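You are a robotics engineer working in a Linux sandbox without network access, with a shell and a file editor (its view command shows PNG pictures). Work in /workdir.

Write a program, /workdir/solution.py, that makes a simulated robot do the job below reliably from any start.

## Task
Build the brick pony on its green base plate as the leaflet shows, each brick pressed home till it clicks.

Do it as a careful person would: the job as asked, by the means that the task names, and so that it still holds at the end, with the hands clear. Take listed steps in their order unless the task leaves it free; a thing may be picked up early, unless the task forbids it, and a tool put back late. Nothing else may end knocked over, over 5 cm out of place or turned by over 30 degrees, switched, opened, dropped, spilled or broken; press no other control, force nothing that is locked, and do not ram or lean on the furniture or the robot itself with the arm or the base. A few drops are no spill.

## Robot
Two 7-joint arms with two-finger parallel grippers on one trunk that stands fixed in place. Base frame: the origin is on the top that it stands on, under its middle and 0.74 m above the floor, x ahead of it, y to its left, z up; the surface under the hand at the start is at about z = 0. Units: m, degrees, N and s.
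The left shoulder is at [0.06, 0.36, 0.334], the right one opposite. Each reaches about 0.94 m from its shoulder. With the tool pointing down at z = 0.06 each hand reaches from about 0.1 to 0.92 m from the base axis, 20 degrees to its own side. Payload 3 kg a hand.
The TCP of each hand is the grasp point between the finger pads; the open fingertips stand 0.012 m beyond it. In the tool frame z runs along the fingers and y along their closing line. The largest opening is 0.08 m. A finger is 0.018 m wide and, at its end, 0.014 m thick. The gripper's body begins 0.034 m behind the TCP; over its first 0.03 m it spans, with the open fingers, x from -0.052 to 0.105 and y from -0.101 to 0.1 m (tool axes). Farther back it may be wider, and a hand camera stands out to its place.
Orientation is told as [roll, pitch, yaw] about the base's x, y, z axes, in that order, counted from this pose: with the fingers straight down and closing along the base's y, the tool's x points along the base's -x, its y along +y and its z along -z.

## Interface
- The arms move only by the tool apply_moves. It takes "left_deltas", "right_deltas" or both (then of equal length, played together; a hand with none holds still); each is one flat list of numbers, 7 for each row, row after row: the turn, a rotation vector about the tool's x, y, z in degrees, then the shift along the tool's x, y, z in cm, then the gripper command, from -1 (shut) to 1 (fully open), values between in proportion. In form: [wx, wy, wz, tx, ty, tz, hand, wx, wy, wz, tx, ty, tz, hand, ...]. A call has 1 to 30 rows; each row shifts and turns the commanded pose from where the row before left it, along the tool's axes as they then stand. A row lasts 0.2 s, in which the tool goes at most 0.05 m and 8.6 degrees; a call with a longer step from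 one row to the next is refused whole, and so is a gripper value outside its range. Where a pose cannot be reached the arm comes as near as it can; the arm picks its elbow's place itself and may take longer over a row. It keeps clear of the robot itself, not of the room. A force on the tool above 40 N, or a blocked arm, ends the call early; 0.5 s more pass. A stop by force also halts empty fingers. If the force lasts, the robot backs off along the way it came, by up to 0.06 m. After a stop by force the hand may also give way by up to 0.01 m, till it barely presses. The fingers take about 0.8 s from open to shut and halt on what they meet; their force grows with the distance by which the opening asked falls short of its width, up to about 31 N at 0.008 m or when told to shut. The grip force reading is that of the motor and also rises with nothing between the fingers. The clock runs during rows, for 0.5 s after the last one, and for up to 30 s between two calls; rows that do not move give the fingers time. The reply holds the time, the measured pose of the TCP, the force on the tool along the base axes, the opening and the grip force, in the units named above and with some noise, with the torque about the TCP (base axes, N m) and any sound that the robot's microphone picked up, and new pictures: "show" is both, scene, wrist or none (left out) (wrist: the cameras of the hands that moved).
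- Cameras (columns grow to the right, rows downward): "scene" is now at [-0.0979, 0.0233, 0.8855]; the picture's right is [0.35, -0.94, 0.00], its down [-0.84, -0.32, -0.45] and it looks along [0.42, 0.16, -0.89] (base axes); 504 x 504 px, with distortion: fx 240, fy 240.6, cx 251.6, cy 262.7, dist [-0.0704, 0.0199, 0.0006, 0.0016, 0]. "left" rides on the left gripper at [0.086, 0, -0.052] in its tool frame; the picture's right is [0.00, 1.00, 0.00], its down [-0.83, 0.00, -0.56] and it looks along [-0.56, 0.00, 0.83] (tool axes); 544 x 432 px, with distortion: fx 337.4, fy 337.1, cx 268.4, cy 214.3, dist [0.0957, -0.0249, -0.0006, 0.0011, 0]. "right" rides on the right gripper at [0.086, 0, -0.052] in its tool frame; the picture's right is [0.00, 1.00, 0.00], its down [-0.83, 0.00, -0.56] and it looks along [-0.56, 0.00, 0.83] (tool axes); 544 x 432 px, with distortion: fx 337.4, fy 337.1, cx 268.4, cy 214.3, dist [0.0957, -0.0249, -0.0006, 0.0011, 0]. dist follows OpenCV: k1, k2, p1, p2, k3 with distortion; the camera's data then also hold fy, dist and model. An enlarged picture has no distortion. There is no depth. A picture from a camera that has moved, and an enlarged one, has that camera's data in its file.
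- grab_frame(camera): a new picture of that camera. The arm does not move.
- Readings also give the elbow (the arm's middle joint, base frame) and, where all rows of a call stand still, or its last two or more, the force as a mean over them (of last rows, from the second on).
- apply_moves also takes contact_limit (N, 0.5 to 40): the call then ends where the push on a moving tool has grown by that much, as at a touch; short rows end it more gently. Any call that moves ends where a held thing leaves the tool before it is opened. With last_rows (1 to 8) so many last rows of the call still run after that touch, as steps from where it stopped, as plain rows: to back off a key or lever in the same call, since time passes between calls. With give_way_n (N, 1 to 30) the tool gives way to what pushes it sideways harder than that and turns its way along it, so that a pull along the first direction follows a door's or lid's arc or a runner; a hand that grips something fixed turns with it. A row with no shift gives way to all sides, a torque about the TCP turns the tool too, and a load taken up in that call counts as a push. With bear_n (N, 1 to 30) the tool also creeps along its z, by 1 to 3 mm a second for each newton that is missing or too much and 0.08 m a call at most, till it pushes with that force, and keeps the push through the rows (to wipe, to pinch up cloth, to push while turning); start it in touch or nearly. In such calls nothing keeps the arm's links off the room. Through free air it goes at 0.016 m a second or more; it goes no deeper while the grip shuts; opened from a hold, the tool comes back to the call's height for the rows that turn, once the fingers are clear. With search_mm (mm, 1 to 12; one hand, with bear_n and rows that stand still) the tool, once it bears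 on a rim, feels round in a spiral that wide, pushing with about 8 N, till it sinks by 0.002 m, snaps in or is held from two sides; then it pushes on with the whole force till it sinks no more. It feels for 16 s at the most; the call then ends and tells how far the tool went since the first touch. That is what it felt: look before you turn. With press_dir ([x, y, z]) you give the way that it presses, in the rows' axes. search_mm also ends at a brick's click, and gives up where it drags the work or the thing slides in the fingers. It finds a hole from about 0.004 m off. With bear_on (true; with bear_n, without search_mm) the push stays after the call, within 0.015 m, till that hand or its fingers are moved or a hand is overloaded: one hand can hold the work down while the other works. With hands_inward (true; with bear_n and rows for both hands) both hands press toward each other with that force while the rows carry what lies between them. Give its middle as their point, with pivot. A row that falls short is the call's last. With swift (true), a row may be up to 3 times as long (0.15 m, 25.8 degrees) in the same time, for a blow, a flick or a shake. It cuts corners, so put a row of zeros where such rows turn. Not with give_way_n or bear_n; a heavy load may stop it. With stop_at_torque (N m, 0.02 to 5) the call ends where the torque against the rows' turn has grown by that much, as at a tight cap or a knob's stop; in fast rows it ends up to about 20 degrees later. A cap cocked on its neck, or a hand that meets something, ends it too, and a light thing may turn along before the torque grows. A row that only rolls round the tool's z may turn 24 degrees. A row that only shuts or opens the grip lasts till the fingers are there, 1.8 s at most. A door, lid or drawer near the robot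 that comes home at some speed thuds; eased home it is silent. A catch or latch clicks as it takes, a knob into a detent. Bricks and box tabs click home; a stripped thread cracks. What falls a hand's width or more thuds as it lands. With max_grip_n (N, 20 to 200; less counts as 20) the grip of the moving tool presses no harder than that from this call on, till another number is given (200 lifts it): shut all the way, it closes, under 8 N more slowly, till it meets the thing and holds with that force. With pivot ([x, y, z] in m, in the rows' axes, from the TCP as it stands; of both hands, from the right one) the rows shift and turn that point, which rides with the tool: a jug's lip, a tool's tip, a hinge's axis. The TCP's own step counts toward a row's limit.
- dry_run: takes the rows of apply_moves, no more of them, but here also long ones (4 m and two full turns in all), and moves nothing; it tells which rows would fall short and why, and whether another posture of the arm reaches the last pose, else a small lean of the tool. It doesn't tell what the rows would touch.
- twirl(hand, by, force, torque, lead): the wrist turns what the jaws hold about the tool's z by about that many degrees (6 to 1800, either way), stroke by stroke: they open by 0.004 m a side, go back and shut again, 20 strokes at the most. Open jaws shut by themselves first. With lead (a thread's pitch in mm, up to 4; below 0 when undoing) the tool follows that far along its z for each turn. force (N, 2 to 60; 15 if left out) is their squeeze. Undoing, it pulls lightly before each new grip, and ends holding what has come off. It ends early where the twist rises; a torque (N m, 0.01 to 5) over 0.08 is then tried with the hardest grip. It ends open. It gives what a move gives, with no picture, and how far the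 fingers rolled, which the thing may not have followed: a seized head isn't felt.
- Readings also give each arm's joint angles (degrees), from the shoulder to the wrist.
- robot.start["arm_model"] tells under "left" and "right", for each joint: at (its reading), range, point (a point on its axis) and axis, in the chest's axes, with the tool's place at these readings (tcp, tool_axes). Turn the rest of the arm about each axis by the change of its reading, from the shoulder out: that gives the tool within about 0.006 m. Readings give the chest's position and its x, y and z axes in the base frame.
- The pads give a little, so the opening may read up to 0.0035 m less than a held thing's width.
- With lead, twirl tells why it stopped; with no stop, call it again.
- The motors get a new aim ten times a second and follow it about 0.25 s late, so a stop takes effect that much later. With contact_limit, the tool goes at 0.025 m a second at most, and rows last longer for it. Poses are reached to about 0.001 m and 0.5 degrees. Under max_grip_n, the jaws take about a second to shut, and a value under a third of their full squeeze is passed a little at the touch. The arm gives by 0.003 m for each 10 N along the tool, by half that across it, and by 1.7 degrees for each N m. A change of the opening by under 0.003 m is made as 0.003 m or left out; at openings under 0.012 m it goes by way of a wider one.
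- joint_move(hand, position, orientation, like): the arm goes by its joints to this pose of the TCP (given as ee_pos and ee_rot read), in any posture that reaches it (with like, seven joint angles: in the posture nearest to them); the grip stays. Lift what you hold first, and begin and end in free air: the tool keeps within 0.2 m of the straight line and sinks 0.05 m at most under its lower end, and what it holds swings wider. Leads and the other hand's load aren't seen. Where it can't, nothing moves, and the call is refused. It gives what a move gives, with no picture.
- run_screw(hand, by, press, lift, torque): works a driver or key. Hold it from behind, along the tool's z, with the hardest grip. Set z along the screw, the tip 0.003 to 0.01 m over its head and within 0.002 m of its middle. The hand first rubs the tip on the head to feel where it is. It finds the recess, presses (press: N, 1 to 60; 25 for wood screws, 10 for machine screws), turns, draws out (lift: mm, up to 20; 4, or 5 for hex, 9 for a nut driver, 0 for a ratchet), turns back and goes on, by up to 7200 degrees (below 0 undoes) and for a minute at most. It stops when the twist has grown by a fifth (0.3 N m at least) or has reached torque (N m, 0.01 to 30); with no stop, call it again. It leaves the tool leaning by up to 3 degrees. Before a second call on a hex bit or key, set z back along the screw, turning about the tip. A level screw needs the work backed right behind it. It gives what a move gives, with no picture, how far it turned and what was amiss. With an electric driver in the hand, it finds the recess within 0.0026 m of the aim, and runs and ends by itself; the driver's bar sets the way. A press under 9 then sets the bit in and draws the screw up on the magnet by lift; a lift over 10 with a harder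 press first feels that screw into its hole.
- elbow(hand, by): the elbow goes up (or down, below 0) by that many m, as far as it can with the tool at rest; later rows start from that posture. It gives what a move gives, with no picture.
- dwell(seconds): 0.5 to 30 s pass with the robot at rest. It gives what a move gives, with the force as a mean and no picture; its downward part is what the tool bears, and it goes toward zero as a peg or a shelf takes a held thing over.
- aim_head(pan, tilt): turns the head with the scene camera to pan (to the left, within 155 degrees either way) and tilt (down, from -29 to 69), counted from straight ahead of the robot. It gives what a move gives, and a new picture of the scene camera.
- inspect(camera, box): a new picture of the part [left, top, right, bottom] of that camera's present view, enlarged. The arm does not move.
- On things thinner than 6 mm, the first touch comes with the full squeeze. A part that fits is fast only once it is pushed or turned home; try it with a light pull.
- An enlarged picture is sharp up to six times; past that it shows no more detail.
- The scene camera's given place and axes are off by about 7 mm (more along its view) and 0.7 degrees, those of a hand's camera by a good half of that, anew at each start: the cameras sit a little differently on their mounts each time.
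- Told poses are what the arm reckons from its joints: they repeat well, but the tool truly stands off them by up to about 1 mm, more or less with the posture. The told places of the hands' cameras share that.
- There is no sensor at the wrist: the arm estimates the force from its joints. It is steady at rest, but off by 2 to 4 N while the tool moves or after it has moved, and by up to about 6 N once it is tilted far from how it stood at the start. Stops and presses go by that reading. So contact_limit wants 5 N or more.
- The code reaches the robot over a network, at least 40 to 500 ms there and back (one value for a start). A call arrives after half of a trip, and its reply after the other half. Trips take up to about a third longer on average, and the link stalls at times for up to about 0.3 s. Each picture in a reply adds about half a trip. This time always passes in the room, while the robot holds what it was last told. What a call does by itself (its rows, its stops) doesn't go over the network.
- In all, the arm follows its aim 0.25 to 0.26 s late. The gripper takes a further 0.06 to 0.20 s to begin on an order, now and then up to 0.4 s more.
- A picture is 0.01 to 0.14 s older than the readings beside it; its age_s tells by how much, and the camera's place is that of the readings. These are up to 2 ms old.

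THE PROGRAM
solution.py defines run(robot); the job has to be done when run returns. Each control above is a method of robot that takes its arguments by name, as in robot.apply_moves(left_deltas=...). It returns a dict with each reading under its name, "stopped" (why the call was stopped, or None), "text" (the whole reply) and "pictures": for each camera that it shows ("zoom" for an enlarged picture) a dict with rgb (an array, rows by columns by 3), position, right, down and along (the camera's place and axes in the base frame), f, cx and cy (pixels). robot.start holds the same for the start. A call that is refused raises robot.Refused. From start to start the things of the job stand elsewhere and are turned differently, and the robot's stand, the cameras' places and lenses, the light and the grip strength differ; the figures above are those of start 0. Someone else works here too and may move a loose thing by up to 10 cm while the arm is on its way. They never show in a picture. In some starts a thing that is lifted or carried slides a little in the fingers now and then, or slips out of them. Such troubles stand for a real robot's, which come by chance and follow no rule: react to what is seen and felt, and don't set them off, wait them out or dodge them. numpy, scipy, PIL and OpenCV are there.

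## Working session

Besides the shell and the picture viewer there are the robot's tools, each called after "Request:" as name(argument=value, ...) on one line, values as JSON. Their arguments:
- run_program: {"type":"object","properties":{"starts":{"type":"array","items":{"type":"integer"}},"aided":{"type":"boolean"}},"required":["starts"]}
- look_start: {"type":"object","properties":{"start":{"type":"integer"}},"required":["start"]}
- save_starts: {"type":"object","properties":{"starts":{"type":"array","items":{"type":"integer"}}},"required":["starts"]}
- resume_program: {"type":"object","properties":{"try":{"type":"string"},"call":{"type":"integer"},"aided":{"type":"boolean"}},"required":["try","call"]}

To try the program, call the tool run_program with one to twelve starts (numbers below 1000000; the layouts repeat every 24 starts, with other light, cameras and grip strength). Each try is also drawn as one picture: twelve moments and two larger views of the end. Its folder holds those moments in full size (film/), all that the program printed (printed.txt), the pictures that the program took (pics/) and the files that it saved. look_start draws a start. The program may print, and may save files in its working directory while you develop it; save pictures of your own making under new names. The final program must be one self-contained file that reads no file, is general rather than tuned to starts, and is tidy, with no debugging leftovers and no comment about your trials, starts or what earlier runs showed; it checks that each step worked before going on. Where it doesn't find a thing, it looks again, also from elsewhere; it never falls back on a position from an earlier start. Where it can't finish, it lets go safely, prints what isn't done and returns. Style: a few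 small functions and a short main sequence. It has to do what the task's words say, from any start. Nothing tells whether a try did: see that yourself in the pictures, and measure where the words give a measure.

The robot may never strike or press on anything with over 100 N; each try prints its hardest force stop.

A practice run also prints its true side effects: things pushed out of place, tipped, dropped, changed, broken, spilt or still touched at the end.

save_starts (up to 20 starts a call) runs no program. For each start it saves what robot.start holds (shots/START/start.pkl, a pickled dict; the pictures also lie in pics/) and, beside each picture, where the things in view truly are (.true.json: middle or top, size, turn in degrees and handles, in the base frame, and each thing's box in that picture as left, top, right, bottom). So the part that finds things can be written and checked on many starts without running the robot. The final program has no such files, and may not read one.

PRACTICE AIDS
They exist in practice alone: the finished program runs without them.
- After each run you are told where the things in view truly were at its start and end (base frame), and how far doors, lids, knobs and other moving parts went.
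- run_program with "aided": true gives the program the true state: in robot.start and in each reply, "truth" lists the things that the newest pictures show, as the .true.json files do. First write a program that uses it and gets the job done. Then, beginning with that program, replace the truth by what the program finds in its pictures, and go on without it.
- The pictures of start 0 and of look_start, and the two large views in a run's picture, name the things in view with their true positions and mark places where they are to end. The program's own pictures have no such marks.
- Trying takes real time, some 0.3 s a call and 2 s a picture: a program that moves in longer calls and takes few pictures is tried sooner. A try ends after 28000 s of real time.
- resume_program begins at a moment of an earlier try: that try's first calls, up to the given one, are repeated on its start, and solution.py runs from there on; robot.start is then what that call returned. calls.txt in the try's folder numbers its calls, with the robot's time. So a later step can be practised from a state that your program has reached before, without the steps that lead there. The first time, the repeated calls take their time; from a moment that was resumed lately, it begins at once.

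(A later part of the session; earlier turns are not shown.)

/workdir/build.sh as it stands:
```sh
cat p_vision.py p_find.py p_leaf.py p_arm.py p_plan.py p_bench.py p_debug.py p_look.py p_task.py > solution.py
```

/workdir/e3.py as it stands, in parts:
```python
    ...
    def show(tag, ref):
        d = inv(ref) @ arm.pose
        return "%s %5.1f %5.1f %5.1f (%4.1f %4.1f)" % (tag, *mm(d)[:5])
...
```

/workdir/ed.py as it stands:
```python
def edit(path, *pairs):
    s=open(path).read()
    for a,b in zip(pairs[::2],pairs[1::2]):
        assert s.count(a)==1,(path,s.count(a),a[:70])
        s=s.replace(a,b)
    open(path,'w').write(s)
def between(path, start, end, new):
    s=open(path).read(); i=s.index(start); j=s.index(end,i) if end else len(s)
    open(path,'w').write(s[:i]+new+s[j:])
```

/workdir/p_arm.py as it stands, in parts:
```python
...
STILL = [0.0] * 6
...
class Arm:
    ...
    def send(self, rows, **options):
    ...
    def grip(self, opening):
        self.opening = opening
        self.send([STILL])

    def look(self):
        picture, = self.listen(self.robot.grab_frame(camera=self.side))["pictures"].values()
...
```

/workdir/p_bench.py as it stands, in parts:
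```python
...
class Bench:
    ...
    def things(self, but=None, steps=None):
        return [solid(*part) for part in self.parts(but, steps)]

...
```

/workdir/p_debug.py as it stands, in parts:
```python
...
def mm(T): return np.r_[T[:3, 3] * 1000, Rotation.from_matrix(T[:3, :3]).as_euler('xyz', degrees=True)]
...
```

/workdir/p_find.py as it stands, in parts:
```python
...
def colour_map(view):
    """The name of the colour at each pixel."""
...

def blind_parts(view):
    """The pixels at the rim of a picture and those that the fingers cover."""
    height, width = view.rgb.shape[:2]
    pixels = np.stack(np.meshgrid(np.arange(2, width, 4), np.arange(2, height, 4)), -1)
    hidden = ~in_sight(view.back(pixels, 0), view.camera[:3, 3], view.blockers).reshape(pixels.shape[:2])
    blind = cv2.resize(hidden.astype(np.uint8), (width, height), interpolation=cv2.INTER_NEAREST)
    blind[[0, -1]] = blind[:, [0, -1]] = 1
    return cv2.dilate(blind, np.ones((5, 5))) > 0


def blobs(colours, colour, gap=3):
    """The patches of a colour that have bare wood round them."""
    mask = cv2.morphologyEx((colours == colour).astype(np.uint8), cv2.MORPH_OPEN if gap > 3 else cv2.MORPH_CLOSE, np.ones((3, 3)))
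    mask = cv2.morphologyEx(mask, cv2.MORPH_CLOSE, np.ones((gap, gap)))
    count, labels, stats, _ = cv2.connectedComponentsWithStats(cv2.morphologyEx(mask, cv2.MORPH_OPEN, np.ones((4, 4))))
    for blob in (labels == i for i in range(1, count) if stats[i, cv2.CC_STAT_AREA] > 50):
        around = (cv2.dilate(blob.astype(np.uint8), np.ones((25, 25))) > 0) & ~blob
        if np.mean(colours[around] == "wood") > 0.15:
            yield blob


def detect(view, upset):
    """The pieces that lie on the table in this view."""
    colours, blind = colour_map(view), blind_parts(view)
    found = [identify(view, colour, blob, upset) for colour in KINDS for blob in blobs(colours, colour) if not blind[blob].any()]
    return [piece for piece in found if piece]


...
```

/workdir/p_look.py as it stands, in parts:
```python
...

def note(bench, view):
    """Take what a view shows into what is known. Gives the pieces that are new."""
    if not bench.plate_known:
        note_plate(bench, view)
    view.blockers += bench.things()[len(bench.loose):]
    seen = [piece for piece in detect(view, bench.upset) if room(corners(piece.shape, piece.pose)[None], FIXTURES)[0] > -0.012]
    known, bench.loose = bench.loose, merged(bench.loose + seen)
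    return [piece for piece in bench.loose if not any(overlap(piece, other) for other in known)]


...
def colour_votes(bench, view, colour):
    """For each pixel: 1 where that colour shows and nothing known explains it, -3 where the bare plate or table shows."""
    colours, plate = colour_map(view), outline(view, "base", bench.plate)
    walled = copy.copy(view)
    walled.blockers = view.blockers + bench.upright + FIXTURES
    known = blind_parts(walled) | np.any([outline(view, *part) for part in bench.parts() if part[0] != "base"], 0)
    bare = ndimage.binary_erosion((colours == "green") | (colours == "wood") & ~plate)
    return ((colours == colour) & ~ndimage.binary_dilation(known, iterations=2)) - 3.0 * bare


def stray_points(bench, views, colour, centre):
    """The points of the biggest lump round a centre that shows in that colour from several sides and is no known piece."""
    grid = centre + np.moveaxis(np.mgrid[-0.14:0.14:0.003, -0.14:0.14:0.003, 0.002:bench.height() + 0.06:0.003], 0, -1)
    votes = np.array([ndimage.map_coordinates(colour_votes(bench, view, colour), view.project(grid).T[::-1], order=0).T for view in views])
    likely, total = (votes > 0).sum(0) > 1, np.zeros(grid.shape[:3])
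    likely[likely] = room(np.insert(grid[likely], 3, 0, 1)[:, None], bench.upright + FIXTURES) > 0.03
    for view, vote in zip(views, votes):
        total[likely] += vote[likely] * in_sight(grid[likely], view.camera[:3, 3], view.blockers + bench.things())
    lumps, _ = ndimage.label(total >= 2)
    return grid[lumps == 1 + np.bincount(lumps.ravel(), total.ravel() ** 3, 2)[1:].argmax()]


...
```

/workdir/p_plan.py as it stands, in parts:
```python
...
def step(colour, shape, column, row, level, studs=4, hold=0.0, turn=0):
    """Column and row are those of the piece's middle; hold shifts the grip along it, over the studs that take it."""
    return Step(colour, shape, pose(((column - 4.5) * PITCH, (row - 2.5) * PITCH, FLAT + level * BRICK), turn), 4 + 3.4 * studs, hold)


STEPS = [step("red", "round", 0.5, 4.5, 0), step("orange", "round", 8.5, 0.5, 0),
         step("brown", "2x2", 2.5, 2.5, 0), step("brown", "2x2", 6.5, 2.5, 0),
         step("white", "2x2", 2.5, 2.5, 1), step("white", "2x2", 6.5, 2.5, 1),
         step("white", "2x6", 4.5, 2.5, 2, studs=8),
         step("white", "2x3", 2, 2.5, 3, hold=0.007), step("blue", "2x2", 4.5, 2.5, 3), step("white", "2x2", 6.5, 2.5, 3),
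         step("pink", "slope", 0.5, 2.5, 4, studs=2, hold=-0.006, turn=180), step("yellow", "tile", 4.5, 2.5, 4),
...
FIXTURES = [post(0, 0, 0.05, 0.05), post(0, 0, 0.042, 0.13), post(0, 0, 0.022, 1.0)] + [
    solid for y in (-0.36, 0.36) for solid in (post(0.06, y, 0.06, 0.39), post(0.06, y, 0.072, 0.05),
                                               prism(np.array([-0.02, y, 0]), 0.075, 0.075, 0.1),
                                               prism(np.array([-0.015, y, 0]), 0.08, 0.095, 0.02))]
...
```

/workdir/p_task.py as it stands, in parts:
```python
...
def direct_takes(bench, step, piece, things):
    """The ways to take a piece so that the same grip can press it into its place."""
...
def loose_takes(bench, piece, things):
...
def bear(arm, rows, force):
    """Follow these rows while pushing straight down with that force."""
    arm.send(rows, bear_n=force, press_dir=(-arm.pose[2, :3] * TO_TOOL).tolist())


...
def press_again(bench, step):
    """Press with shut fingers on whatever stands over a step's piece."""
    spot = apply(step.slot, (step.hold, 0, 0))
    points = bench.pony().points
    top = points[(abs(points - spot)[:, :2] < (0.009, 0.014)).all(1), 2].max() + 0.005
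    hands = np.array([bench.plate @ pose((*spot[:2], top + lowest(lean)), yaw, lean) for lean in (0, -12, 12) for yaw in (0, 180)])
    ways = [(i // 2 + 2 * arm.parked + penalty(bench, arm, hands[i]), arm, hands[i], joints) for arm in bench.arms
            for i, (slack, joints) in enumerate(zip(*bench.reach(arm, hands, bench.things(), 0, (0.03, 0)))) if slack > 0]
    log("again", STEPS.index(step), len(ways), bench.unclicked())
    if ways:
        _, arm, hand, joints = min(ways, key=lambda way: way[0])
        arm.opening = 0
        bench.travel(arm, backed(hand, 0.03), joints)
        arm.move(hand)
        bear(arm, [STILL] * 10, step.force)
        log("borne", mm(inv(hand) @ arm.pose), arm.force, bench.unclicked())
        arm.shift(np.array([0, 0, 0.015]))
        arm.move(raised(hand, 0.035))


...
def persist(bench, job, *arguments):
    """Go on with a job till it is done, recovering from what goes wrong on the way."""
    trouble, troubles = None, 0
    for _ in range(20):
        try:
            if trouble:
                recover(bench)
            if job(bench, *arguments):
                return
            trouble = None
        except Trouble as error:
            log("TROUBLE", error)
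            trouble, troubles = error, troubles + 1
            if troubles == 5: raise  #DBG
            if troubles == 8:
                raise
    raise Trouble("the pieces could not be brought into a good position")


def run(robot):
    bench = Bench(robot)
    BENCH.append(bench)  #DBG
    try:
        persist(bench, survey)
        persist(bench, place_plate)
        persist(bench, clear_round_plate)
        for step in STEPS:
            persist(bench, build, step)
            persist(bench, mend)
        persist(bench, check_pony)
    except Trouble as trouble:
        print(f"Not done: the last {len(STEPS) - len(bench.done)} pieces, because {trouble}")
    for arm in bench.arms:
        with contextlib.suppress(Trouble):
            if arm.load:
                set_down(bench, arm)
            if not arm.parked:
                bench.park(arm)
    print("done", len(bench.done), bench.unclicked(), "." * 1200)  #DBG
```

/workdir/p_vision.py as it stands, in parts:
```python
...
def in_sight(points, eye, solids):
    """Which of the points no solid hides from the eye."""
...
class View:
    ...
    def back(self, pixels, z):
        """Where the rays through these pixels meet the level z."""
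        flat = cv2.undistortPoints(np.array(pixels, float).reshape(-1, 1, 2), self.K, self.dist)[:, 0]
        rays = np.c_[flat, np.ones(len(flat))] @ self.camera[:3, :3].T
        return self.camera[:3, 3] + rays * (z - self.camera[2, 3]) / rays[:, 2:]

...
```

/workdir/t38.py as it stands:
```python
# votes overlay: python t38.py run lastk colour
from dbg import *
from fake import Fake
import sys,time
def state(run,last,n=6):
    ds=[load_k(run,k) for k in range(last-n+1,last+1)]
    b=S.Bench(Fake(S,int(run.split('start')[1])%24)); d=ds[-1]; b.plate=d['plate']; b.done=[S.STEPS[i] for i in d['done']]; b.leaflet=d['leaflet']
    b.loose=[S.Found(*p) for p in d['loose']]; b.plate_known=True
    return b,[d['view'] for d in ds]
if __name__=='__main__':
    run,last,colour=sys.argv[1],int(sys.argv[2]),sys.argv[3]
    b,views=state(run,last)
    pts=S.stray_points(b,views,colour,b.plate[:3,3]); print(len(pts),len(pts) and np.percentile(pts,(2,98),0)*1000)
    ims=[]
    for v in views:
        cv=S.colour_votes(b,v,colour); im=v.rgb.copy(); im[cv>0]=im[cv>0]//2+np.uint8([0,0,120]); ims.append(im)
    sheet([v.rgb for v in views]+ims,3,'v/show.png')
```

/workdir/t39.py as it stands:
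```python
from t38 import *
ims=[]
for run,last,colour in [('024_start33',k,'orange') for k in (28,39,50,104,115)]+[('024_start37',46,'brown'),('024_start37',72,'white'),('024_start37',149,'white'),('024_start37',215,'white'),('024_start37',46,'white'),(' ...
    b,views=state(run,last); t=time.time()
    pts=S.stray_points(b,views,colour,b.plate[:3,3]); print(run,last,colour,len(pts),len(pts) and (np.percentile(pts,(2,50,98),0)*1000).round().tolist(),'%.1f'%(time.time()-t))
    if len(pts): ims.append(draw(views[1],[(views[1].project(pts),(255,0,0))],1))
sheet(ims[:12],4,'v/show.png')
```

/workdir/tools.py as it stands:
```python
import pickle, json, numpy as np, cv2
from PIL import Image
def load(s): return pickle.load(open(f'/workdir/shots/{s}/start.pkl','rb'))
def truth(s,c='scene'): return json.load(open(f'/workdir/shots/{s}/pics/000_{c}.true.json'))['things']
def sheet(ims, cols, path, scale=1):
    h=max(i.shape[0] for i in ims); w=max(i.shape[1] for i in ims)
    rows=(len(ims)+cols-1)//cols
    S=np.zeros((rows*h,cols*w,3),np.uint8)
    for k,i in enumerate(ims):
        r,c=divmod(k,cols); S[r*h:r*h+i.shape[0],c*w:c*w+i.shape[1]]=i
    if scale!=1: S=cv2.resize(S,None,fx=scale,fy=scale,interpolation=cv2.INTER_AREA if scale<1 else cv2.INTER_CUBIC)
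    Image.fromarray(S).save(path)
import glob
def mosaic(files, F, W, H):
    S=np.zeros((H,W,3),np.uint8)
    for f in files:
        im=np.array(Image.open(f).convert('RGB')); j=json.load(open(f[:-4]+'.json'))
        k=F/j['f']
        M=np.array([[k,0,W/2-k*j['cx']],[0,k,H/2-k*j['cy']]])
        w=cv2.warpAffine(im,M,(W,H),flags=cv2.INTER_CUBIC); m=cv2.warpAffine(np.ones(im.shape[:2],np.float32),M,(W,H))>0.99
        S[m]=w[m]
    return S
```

```bash
cd /workdir; for s in 33 37 38 44; do echo "## $s"; grep "DROP\|fish\|TROUBLE\|=== step\|set down\|found\|confirmed\|passed its" runs/025_start$s/printed.txt | grep -v "for a test" | cut -c1-150; done
```

```text
## 33
[12 109] === step 0 red round
[16 170] === step 1 orange round
[18 187] DROP 1 orange round 0.058 -0.025
[28 251] fish orange round 6 862 [ 354.95 -144.96   11.    384.95 -114.96   41.  ] 2488
[30 287] set down [440.   20.   14.4   0.    0.   45. ] piece [440.  20.   0.   0.   0.  45.]
[31 304]   found orange round 0 [439.97  20.1    0.    -0.    -0.    37.28] 58
[32 312]   confirmed [('orange', 'round', 0, 66)]
[32 312] === step 1 orange round
[36 347] === step 2 brown 2x2
[38 364] DROP 2 brown 2x2 -0.028 -0.001
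[48 435] fish brown 2x2 6 1051 [ 260.85 -128.04   11.    290.85  -98.04   41.  ] 1518
[50 484] set down [420.11  -0.11  14.4    0.     0.   -45.  ] piece [420.   0.   0.   0.   0. -45.]
[51 500]   found brown 2x2 0 [419.18   0.46  -0.    -0.     0.    46.43] 56
[52 506]   confirmed [('brown', '2x2', 0, 79)]
[52 506] === step 2 brown 2x2
[57 559] === step 3 brown 2x2
[62 626] === step 4 white 2x2
[64 667] DROP 4 white 2x2 0.001 0.023
[74 736] fish white 2x2 6 1210 [ 283.24 -106.85   11.    319.24  -70.85   41.  ] 212
[76 769] set down [419.97   0.03  15.2    0.     0.   -45.  ] piece [420.   0.   0.   0.   0. -45.]
[77 786]   found white 2x2 0 [421.29  -8.37   0.     0.     0.    66.28] 70
[78 793]   confirmed [('white', '2x2', 0, 80)]
[78 793] === step 4 white 2x2
[82 830] === step 5 white 2x2
[86 868] === step 6 white 2x6
[88 899] set down [420.29   0.29  18.2    0.    15.    45.  ] piece [420.   0.   0.   0.   0.  45.]
[88 913] === step 6 white 2x6
[90 933] DROP 6 white 2x6 -0.029 0.039
[100 1008] fish white 2x6 6 4637 [232.88 -97.94  11.   319.88 -52.94  62.  ] 23
[102 1038] set down [419.74  -0.26  33.6    0.     0.    45.  ] piece [420.   0.   0.   0.   0.  45.]
[102 1049] told ['stopped in row 7 (right hand): the force on the tool passed its limit at 40 N (the readings are from after the stop); the commanded 
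[102 1049] TROUBLE the piece has slipped out of the fingers
[104 1058]   found white 2x6 0 [400.5   -2.55  -0.    -0.     0.    48.03] 203
[106 1078]   confirmed [('white', '2x6', 0, 202)]
[107 1086] === step 6 white 2x6
## 37
[12 115] === step 0 red round
[16 174] told ['stopped in row 1 (right hand): the force on the tool passed its limit at 40 N (the readings are from after the stop); the commanded po
[16 176] === step 1 orange round
[18 198] DROP 1 orange round -0.010 0.036
[28 272] fish orange round 6 899 [ 374.76 -110.43   11.    404.76  -77.43   38.12] 1856
[30 326] set down [180.   -99.99  14.1    0.     0.   -75.36] piece [ 180.   -100.      0.      0.      0.    -75.36]
[31 344]   found orange round 0 [ 179.7  -100.77    0.     -0.      0.     18.55] 53
[32 352]   confirmed [('orange', 'round', 0, 61)]
[32 352] === step 1 orange round
[36 391] === step 2 brown 2x2
[38 414] DROP 2 brown 2x2 -0.035 -0.003
[48 484] fish brown 2x2 6 1042 [420.98 -97.52  11.   456.98 -64.52  38.  ] 1370
[50 515] set down [ 180.05 -100.2    13.8     0.      0.    -75.36] piece [ 180.   -100.      0.      0.      0.    -75.36]
[51 532]   found brown 2x2 0 [ 179.32 -100.19   -0.     -0.     -0.     14.  ] 54
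[52 540]   confirmed [('brown', '2x2', 0, 71)]
[52 540] === step 2 brown 2x2
[56 580] === step 3 brown 2x2
[58 600] set down [ 352.58 -201.07   18.2    -0.    -28.      8.19] piece [ 360.   -200.     -0.      0.      0.   -171.81]
[58 620] === step 3 brown 2x2
[62 659] === step 4 white 2x2
[64 678] DROP 4 white 2x2 0.061 0.025
[74 750] fish white 2x2 6 1234 [336.13 -39.14   8.   372.13  -5.12  41.  ] 368
[76 784] set down [299.98  40.02  17.     0.     0.   -53.12] piece [300.    40.     0.     0.     0.   -53.12]
[77 801]   found white 2x2 0 [300.04  41.32   0.    -0.     0.    84.96] 73
[78 810]   confirmed [('white', '2x2', 0, 75)]
[78 810] === step 4 white 2x2
[82 852] === step 5 white 2x2
[86 890] === step 6 white 2x6
[88 905] set down [300.41  39.45  17.2    0.     0.   -53.12] piece [300.    40.     0.     0.     0.   126.88]
[88 917] === step 6 white 2x6
[90 935] DROP 6 white 2x6 0.046 -0.040
[100 1006] fish white 2x6 6 529 [477.84  39.    14.   507.84  72.    50.  ] 726
[101 1031] TROUBLE the left hand did not get to its place: stopped in row 7 (left hand): the force on the tool changed by as much as was asked; the co
[111 1101] fish white 2x6 6 503 [474.54  39.07  14.   507.54  71.95  53.  ] 785
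[112 1148] TROUBLE the right hand did not get to its place: stopped in row 8 (right hand): the force on the tool changed by as much as was asked; the 
[122 1225] fish white 2x6 6 542 [482.39  40.2    5.   509.39  73.2   47.  ] 577
[123 1269] TROUBLE the left hand did not get to its place: stopped in row 8 (left hand): the force on the tool changed by as much as was asked; the co
[133 1340] fish white 2x6 6 386 [459.57  45.25  14.   508.47  72.25  65.  ] 1111
[134 1392] TROUBLE the fingers missed the white piece
## 38
[12 97] === step 0 red round
[14 129] TROUBLE the red piece is not where it was
[16 137]   found red round 0 [412.86 303.04   0.    -0.    -0.    18.74] 40
[17 144]   confirmed [('red', 'round', 0, 49)]
[18 153] === step 0 red round
[22 193] === step 1 orange round
[24 208] DROP 1 orange round 0.072 -0.026
[34 262] fish orange round 6 709 [ 407.05 -155.43    2.    434.05 -125.43   32.  ] 1030
[36 314] set down [339.93 -59.89  22.     0.     0.   -56.33] piece [340.   -60.     0.     0.     0.   -56.33]
[37 328]   found orange round 0 [341.93 -61.3    0.    -0.    -0.    22.45] 49
[38 335]   confirmed [('orange', 'round', 0, 60)]
[38 335] === step 1 orange round
[42 362] === step 2 brown 2x2
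[44 403] DROP 2 brown 2x2 0.037 -0.032
[54 458] fish brown 2x2 6 1110 [ 432.12 -229.02   11.    465.12 -196.02   44.  ] 1989
[56 483] set down [339.92 -60.59  14.5    0.     0.    81.98] piece [340.   -60.     0.     0.     0.    81.98]
[57 502]   found brown 2x2 1 [340.1  -59.8   23.3  180.    -0.   -98.32] 73
[58 508]   confirmed [('brown', '2x2', 1, 74)]
[58 508] === step 2 brown 2x2
[60 536] set down [419.95  20.04  18.6    0.    28.   -43.38] piece [420.    20.     0.     0.     0.   -43.38]
[60 548] === step 2 brown 2x2
[64 577] === step 3 brown 2x2
[66 593] set down [305.4  224.48  25.67  -0.    62.    39.72] piece [311.4  229.47  18.02  90.     0.   -50.28]
[67 613]   found brown 2x2 2 [309.99 229.64  15.8   38.81 -90.     0.  ] 13
[68 620]   confirmed [('brown', '2x2', 2, 28)]
[68 620] === step 3 brown 2x2
[70 654] set down [420.6   44.9   16.19  -0.    50.    83.01] piece [420.37  43.06   3.29   0.   -12.    83.01]
[71 671]   found brown 2x2 0 [426.96  47.49   0.    -0.    -0.     2.12] 68
[72 677]   confirmed [('brown', '2x2', 0, 79)]
[72 677] === step 3 brown 2x2
[76 702] === step 4 white 2x2
[78 723] DROP 4 white 2x2 -0.014 -0.020
[88 776] fish white 2x2 6 1236 [ 428.21 -226.17   11.    461.21 -196.17   50.  ] 394
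[90 833] set down [339.89 -79.82  16.     0.     0.   -57.54] piece [340.   -80.     0.     0.     0.   -57.54]
[91 854]   found white 2x2 2 [351.66 -70.36  15.8   51.88 -90.     0.  ] 22
[92 861]   confirmed [('white', '2x2', 2, 39)]
[92 861] === step 4 white 2x2
[96 892] === step 5 white 2x2
[98 915] set down [420.42  19.6   18.2    0.    15.   -43.38] piece [420.    20.     0.     0.     0.   -43.38]
[98 926] === step 5 white 2x2
[102 953] === step 6 white 2x6
[104 971] DROP 6 white 2x6 -0.007 -0.047
[114 1026] fish white 2x6 6 1155 [ 489.37 -262.94    5.    516.37 -172.94   56.  ] 0
[119 1080]   found white peg 0 [333.71 637.54  -0.    -0.     0.    -0.11] 4
[121 1095]   confirmed []
[154 1429]   found white peg 0 [333.83 636.     0.    -0.    -0.    -0.14] 4
[156 1443]   confirmed []
[172 1576] fish white 2x6 6 1758 [ 489.9 -260.3    5.   519.9 -173.3   56. ] 0
[172 1576] === step 6 white 2x6
[172 1576] TROUBLE no white 2x6 is to be seen
[182 1648] fish white 2x6 6 1482 [ 489.66 -261.03    5.    516.66 -171.03   53.  ] 0
[215 1970]   found white peg 0 [333.38 636.33   0.     0.     0.    -0.28] 4
[217 1986]   confirmed []
[238 2185] fish white 2x6 6 1490 [ 489.  -263.2    5.   519.  -173.2   59. ] 0
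[238 2185] === step 6 white 2x6
[238 2185] TROUBLE no white 2x6 is to be seen
[248 2261] fish white 2x6 6 1152 [ 489.95 -262.79    5.    516.95 -172.79   56.  ] 0
[253 2316]   found white peg 0 [335.06 638.01   0.    -0.    -0.    -0.1 ] 4
[255 2331]   confirmed []
[288 2669]   found white peg 0 [333.94 636.4    0.    -0.    -0.    -0.28] 4
[290 2687]   confirmed []
[306 2817] fish white 2x6 6 1178 [ 488.8 -250.6    8.   512.8 -172.6   53. ] 0
[306 2817] === step 6 white 2x6
[306 2817] TROUBLE no white 2x6 is to be seen
[316 2898] fish white 2x6 6 1479 [ 489.72 -261.25    5.    516.72 -171.25   53.  ] 0
[349 3223]   found white peg 0 [334.15 638.68   0.    -0.    -0.    -0.24] 6
[351 3241]   confirmed []
[372 3439] fish white 2x6 6 420 [ 485.44 -210.9     5.    502.3  -171.9    47.  ] 190
[373 3463] TROUBLE the left hand did not get to its place: stopped in row 6 (left hand): the force on the tool changed by as much as was asked; the co
## 44
[14 123] === step 0 red round
[18 184] === step 1 orange round
[20 200] DROP 1 orange round 0.049 0.031
[30 257] fish orange round 6 881 [235.63   8.44  11.   265.63  38.44  38.  ] 2322
[32 300] set down [ 380.29 -140.     13.3     0.      0.     -0.52] piece [ 380.   -140.      0.      0.      0.     -0.52]
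[33 320]   found orange round 0 [ 382.27 -138.51    0.     -0.     -0.     15.42] 55
[34 326]   confirmed [('orange', 'round', 0, 61)]
[34 326] === step 1 orange round
[38 354] === step 2 brown 2x2
[40 376] set down [380.01  80.    18.2    0.    15.   -16.04] piece [380.    80.    -0.     0.     0.   163.96]
[40 394] === step 2 brown 2x2
[42 410] DROP 2 brown 2x2 -0.026 -0.002
[52 477] fish brown 2x2 6 1049 [292.69 -49.84  11.   325.69 -16.84  41.  ] 1380
[54 508] set down [ 379.9  -140.     13.6     0.      0.     -0.52] piece [ 380.   -140.      0.      0.      0.     -0.52]
[55 523]   found brown 2x2 0 [ 379.73 -138.6    -0.     -0.     -0.     -1.04] 54
[56 529]   confirmed [('brown', '2x2', 0, 75)]
[56 529] === step 2 brown 2x2
[60 557] === step 3 brown 2x2
[62 588] set down [ 380.22 -140.09   17.6     0.     28.    -22.37] piece [ 380.   -140.      0.      0.      0.    -22.37]
[62 606] === step 3 brown 2x2
[66 633] === step 4 white 2x2
[68 648] DROP 4 white 2x2 -0.026 0.003
[78 704] fish white 2x2 6 878 [287.83 -53.11  26.   326.83 -15.73  59.  ] 3072
[80 729] set down [380.06 100.    16.4    0.     0.    -4.1 ] piece [380.  100.    0.    0.    0.   -4.1]
[81 743]   found white 2x2 0 [379.92 100.95   0.     0.    -0.    -4.03] 72
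[82 750]   confirmed [('white', '2x2', 0, 79)]
[82 750] === step 4 white 2x2
[86 780] === step 5 white 2x2
[90 808] === step 6 white 2x6
[92 848] DROP 6 white 2x6 -0.000 -0.006
[102 907] fish white 2x6 6 3401 [268.79 -44.48  41.   337.79  30.52  80.  ] 1334
[104 931] set down [380.   100.09  18.6    0.    15.    90.17] piece [380.   100.     0.     0.     0.    90.17]
[105 950]   found white 2x6 0 [381.57  99.9   -0.    -0.    -0.    92.28] 211
[106 958]   confirmed [('white', '2x6', 0, 215)]
[106 958] === step 6 white 2x6
[110 988] told ['heard: click', 'stopped in row 2 (right hand): the force on the tool passed its limit at 40 N (the readings are from after the stop);
```

```bash
cd /workdir && export OMP_NUM_THREADS=1 && grep -B8 -A2 "passed its" runs/025_start37/printed.txt | cut -c1-140; grep -B4 -A2 "passed its" runs/025_start33/printed.txt | cut -c1-140; python - <<'E'
import pickle
from tools import sheet
ims=[pickle.load(open(f'runs/{d}/k{k:03d}.pkl','rb'))['picture']['rgb'] for d,ks in (('025_start37',(92,93,95,96,98,101)),('025_start38',(106,107,109,110,112,114)),('025_start33',(95,97,101,102))) for k in ks]
sheet(ims,4,'v/show.png')
E
```

```text
[16 164] plate [ 0.   -0.46  1.27  0.02 -0.47  0.  ] 0.86 near [-0.02 -0.04  0.04] 0.87
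[16 166]   miss 1 [0.41 0.26 0.31] -0.14 [ 0.07 -0.24] [ 0.7 -1.8  0.6]
[16 167]   push [-0.5  -0.46  2.89  0.07 -0.24  0.14] [-0.5 -2.9  4.3]
[16 169]   push [-0.5  -0.46  2.79  0.07 -0.24  0.14] [-2.2 -4.2 10.2]
[16 170]   push [-0.51 -0.6   0.59  0.07 -0.24  0.14] [-1.  -3.  11.2]
[16 172] told ['heard: click']
[16 172]   push [-0.47 -0.55  0.09 -0.03 -0.14  0.14] [-0.2 -3.7 15.1]
[16 173] seen 0 [ 0.9 -1.3  5.9]
[16 174] told ['stopped in row 1 (right hand): the force on the tool passed its limit at 40 N (the readings are from after the stop); the co
[16 176] === step 1 orange round
[17 176] pick orange round 0 right [364.02 268.11  18.    -0.    -0.    69.98] hold [  0.   0.  18.   0.   0. -90.]
[100 1008] fish white 2x6 6 4637 [232.88 -97.94  11.   319.88 -52.94  62.  ] 23
[100 1008] pick white 2x6 0 right [276.66 -74.01  45.     0.     0.   -60.  ] hold [ 0.  0. 34.  0.  0.  0.]
[101 1037] grip 0.0241 [-0.37  0.38 -0.4  -0.1  -0.1  -0.  ] [-0.4   0.25  2.2 ]
[102 1038] set down [419.74  -0.26  33.6    0.     0.    45.  ] piece [420.   0.   0.   0.   0.  45.]
[102 1049] told ['stopped in row 7 (right hand): the force on the tool passed its limit at 40 N (the readings are from after the stop); the 
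[102 1049] TROUBLE the piece has slipped out of the fingers
[104 1058] missing {('white', '2x6'): 1}
```

View /workdir/v/show.png

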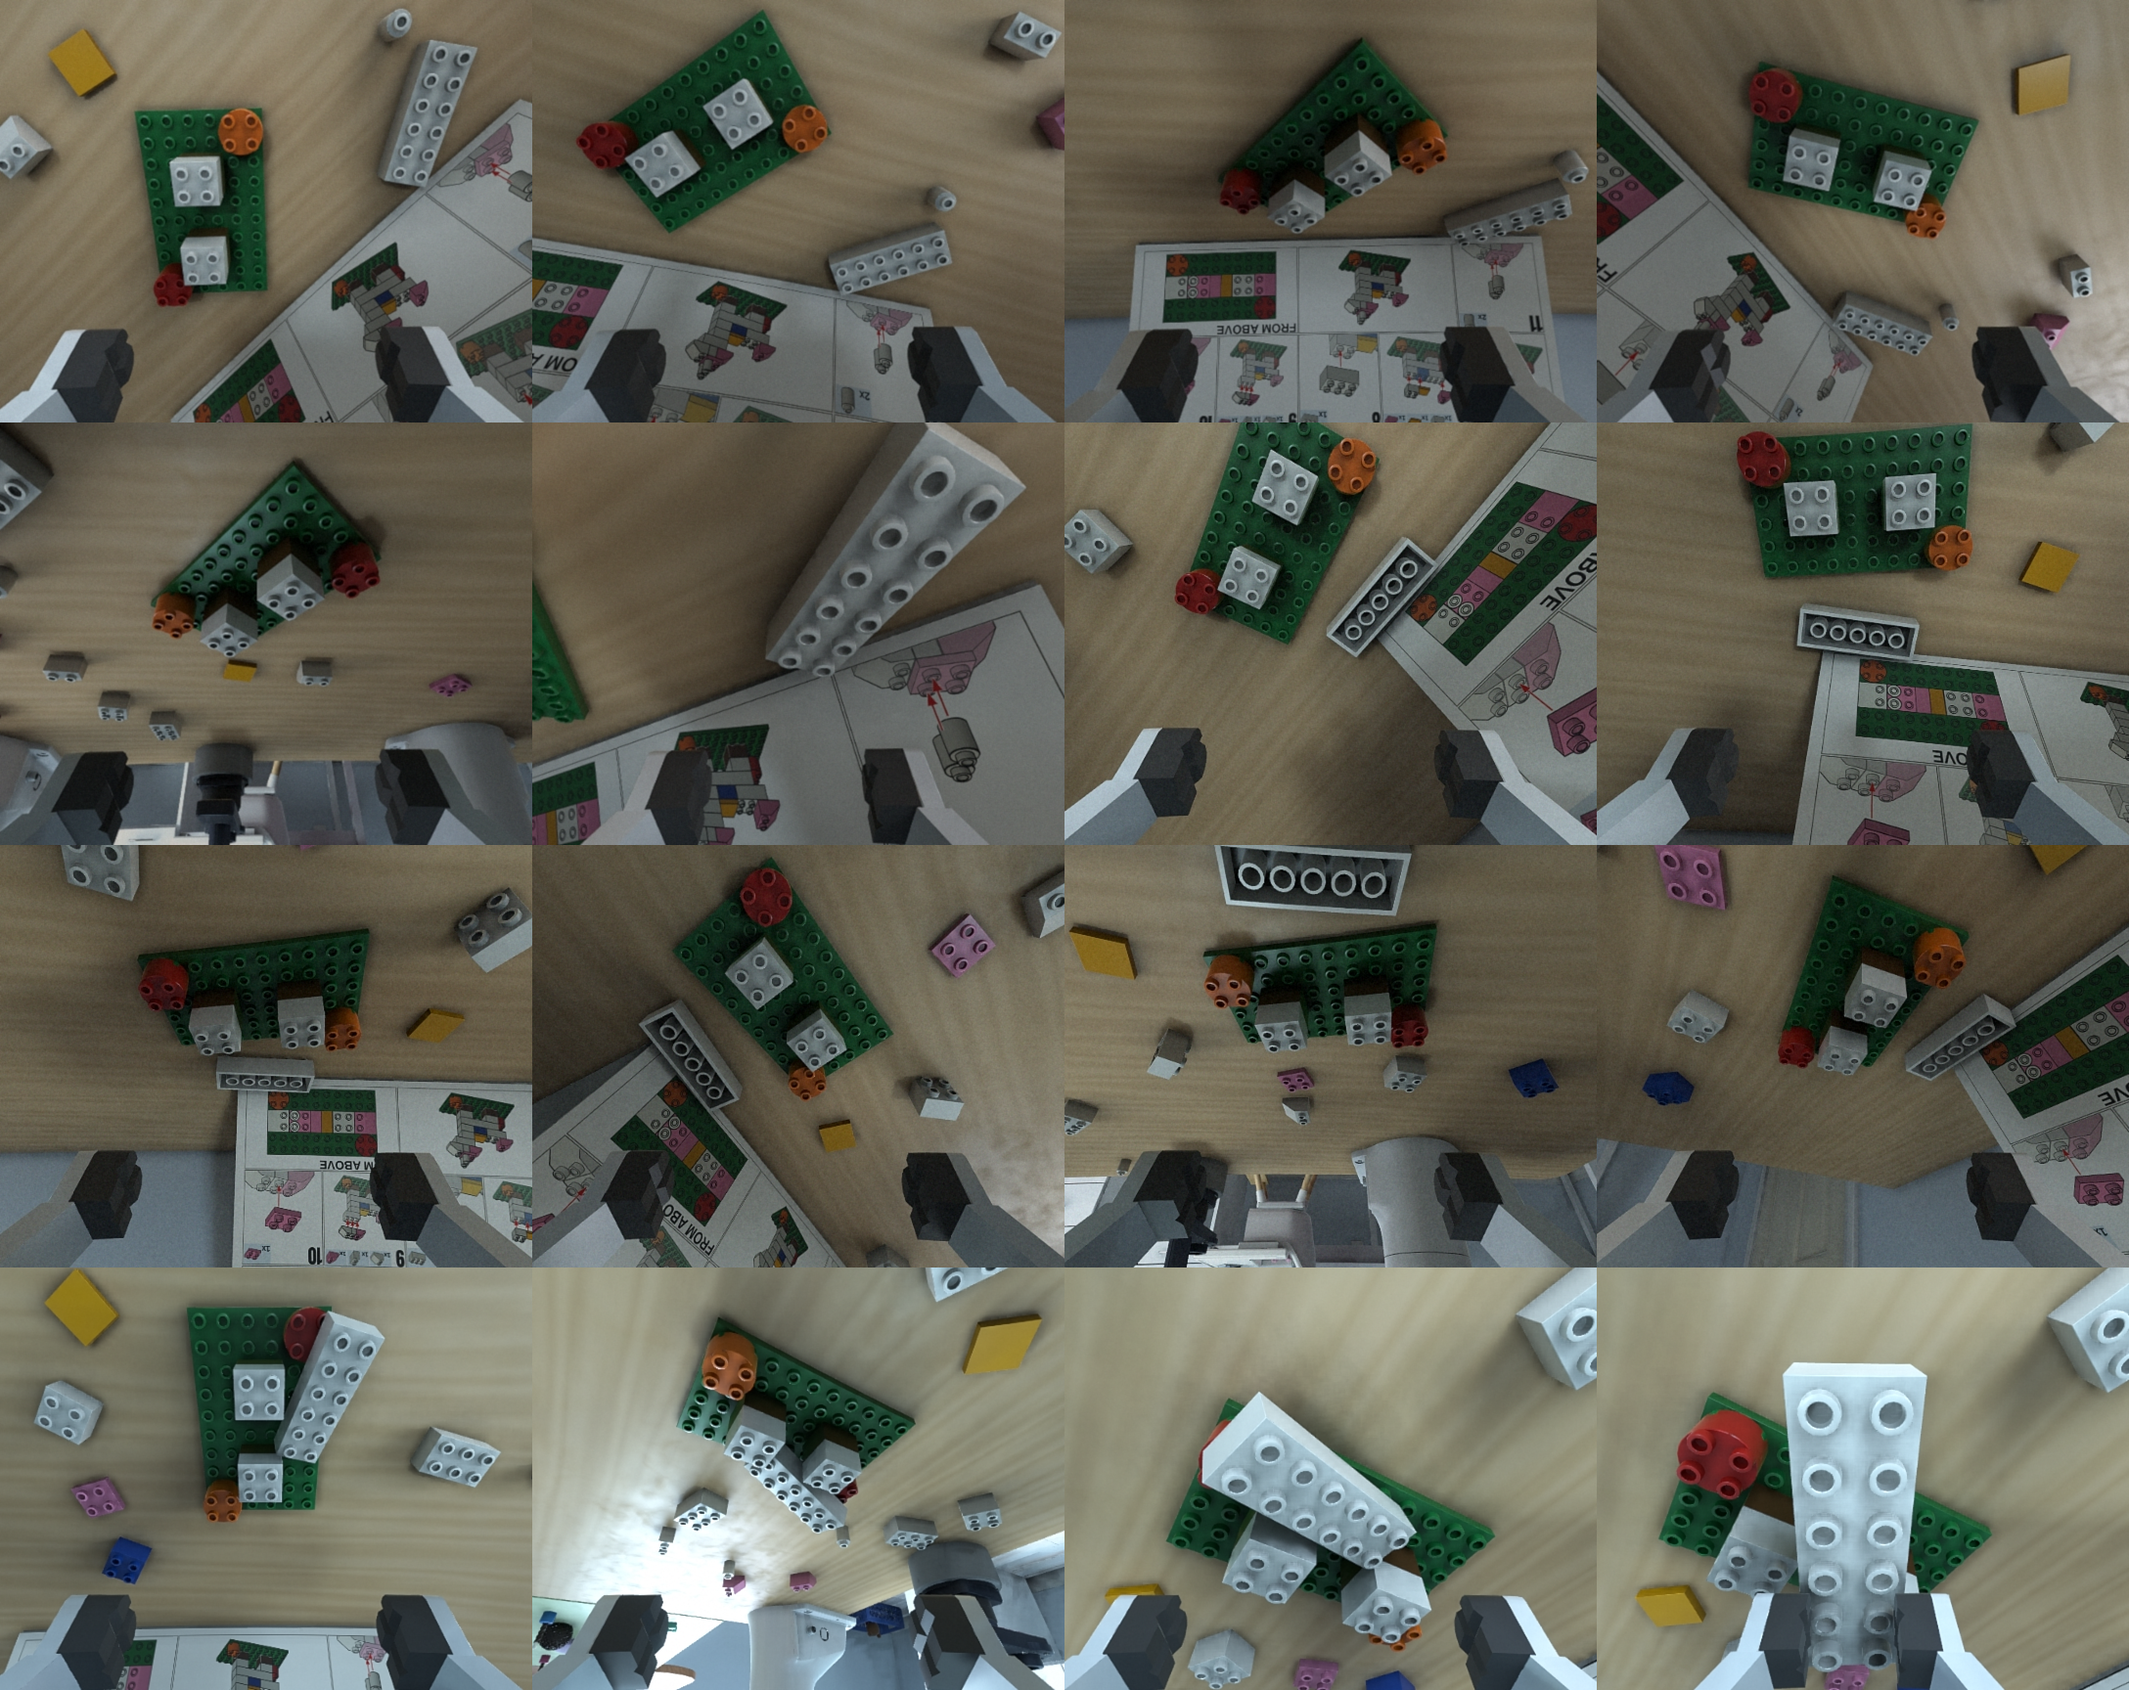

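```bash
cd /workdir && export OMP_NUM_THREADS=1 && python - <<'E'
from ed import *
between('p_find.py','def blind_parts','def blobs','''def covered(view, solids):
    """The pixels in which these solids hide the table."""
    height, width = view.rgb.shape[:2]
    pixels = np.stack(np.meshgrid(np.arange(2, width, 4), np.arange(2, height, 4)), -1)
    hidden = ~in_sight(view.back(pixels, 0), view.camera[:3, 3], solids).reshape(pixels.shape[:2])
    return cv2.resize(hidden.astype(np.uint8), (width, height), interpolation=cv2.INTER_NEAREST) > 0


def blind_parts(view):
    """The pixels at the rim of a picture and those that the fingers cover."""
    return ndimage.binary_dilation(np.pad(covered(view, view.blockers)[1:-1, 1:-1], 1, constant_values=True), np.ones((5, 5)))


''')
edit('p_find.py','''def detect(view, upset):
    """The pieces that lie on the table in this view."""
    colours, blind = colour_map(view), blind_parts(view)
''','''def detect(view, upset, backdrop):
    """The pieces that lie on the table in this view, outside the backdrop's pixels."""
    colours, blind = np.where(backdrop, "", colour_map(view)), blind_parts(view)
''')
edit('p_look.py','''def note(bench, view):''','''def backdrop(bench, view):
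    """The pixels that may show a leaflet or the wall."""
    return covered(view, [planes - [0, 0, 0, 0.008] for planes in bench.upright])


def note(bench, view):''',
'''    seen = [piece for piece in detect(view, bench.upset) if room''','''    seen = detect(view, bench.upset, backdrop(bench, view))
    seen = [piece for piece in seen if room''',
'''    walled = copy.copy(view)
    walled.blockers = view.blockers + bench.upright + FIXTURES
    known = blind_parts(walled) | np.any(''','''    known = backdrop(bench, view) | covered(view, view.blockers + FIXTURES)
    known |= np.any(''',
'~ndimage.binary_dilation(known, iterations=2)','~ndimage.binary_dilation(known, iterations=3)',
'bench.upright + FIXTURES) > 0.03\n','bench.upright + FIXTURES) > 0.015\n')
edit('p_task.py','''bear(arm, [STILL] * 10, step.force)''','''bear(arm, [STILL] * 10, min(step.force, 30))''',
'''        except Trouble as error:
''','''        except (Trouble, bench.robot.Refused) as error:
''',
'''    except Trouble as trouble:
''','''    except (Trouble, robot.Refused) as trouble:
''','''        with contextlib.suppress(Trouble):
            if arm.load:''','''        with contextlib.suppress(Trouble, robot.Refused):
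            if arm.load:''')
edit('p_arm.py','''        self.opening = opening
        self.send([STILL])
''','''        self.opening = opening
        if self.send([STILL])["stopped"]:
            self.send([STILL])
''')
E
sh build.sh; cat > t45.py <<'E'
from t38 import *
S.log=lambda *a:None
for run,ks in (('025_start37',(92,93,94,95,96,97,99,100,101)),('025_start38',(106,107,108,109,110,111,113,114))):
    for k in ks:
        b,views=state(run,k,1); b.upset={('white','2x6')}
        new=S.note(b,views[0]); print(run,k,[(p.colour,p.shape,p.rest,S.mm(p.pose).round(),int(p.score)) for p in new])
        for p in new[:1]:
            if p.shape=='2x6': print('   takes',len(S.direct_takes(b,S.STEPS[6],p,b.things(p))),len(S.loose_takes(b,p,b.things(p))))
E
python t45.py 2>&1 | cut -c1-200; python t39.py | cut -c1-150
```

```text
025_start37 92 [('white', '2x6', 0, array([479.,  98.,   0.,  -0.,   0., 124.]), 188)]
   takes 0 5
025_start37 93 [('white', '2x6', 0, array([479.,  99.,   0.,  -0.,  -0., 124.]), 147)]
   takes 0 5
025_start37 94 []
025_start37 95 [('white', '2x3', 0, array([464., 118.,  -0.,  -0.,   0., 124.]), 17)]
025_start37 96 [('white', '2x6', 0, array([479., 100.,   0.,  -0.,  -0., 124.]), 71)]
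   takes 0 5
025_start37 97 []
025_start37 99 []
025_start37 100 []
025_start37 101 []
025_start38 106 [('white', '2x6', 1, array([ 507., -216.,   23., -180.,    0.,  -94.]), 159)]
   takes 0 0
025_start38 107 [('white', '2x6', 1, array([ 506., -217.,   23., -180.,    0.,  -94.]), 157)]
   takes 0 0
025_start38 108 []
025_start38 109 []
025_start38 110 [('white', '2x6', 1, array([ 507., -219.,   23., -180.,   -0.,  -94.]), 113)]
   takes 0 0
025_start38 111 [('white', '2x6', 1, array([ 508., -218.,   23., -180.,   -0.,  -94.]), 111)]
   takes 0 0
025_start38 113 [('white', '2x6', 1, array([ 508., -216.,   23., -180.,    0.,  -94.]), 147)]
   takes 0 0
025_start38 114 [('white', '2x6', 1, array([ 507., -216.,   23., -180.,    0.,  -94.]), 103)]
   takes 0 0
024_start33 28 orange 1114 [[269.0, -126.0, 11.0], [284.0, -111.0, 26.0], [296.0, -96.0, 56.0]] 1.5
024_start33 39 orange 1246 [[263.0, -124.0, 11.0], [278.0, -109.0, 29.0], [290.0, -94.0, 62.0]] 1.3
024_start33 50 orange 1071 [[263.0, -123.0, 11.0], [278.0, -108.0, 29.0], [290.0, -96.0, 56.0]] 1.3
024_start33 104 orange 1273 [[263.0, -123.0, 11.0], [278.0, -108.0, 29.0], [290.0, -93.0, 62.0]] 1.3
024_start33 115 orange 1160 [[259.0, -124.0, 11.0], [277.0, -109.0, 29.0], [289.0, -94.0, 56.0]] 1.2
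024_start37 46 brown 1537 [[378.0, -113.0, 5.0], [393.0, -98.0, 29.0], [411.0, -80.0, 62.0]] 1.3
024_start37 72 white 1821 [[362.0, -93.0, 11.0], [380.0, -75.0, 32.0], [398.0, -57.0, 65.0]] 1.2
024_start37 149 white 4061 [[401.0, -103.0, 11.0], [419.0, -58.0, 53.0], [455.0, -19.0, 83.0]] 1.6
024_start37 215 white 4029 [[401.0, -103.0, 11.0], [419.0, -58.0, 56.0], [455.0, -19.0, 83.0]] 1.6
024_start37 46 white 2 [[285.0, -143.0, 23.0], [286.0, -143.0, 23.0], [288.0, -143.0, 23.0]] 1.2
024_start37 72 brown 0 0 1.3
024_start37 72 pink 0 0 1.3
024_start33 28 white 2 [[335.0, 3.0, 32.0], [335.0, 3.0, 34.0], [335.0, 3.0, 35.0]] 1.8
024_start33 28 brown 20 [[272.0, -108.0, 18.0], [272.0, -105.0, 29.0], [275.0, -102.0, 41.0]] 1.9
024_start33 28 yellow 192 [[281.0, -126.0, 11.0], [293.0, -114.0, 19.0], [299.0, -96.0, 35.0]] 1.9
```

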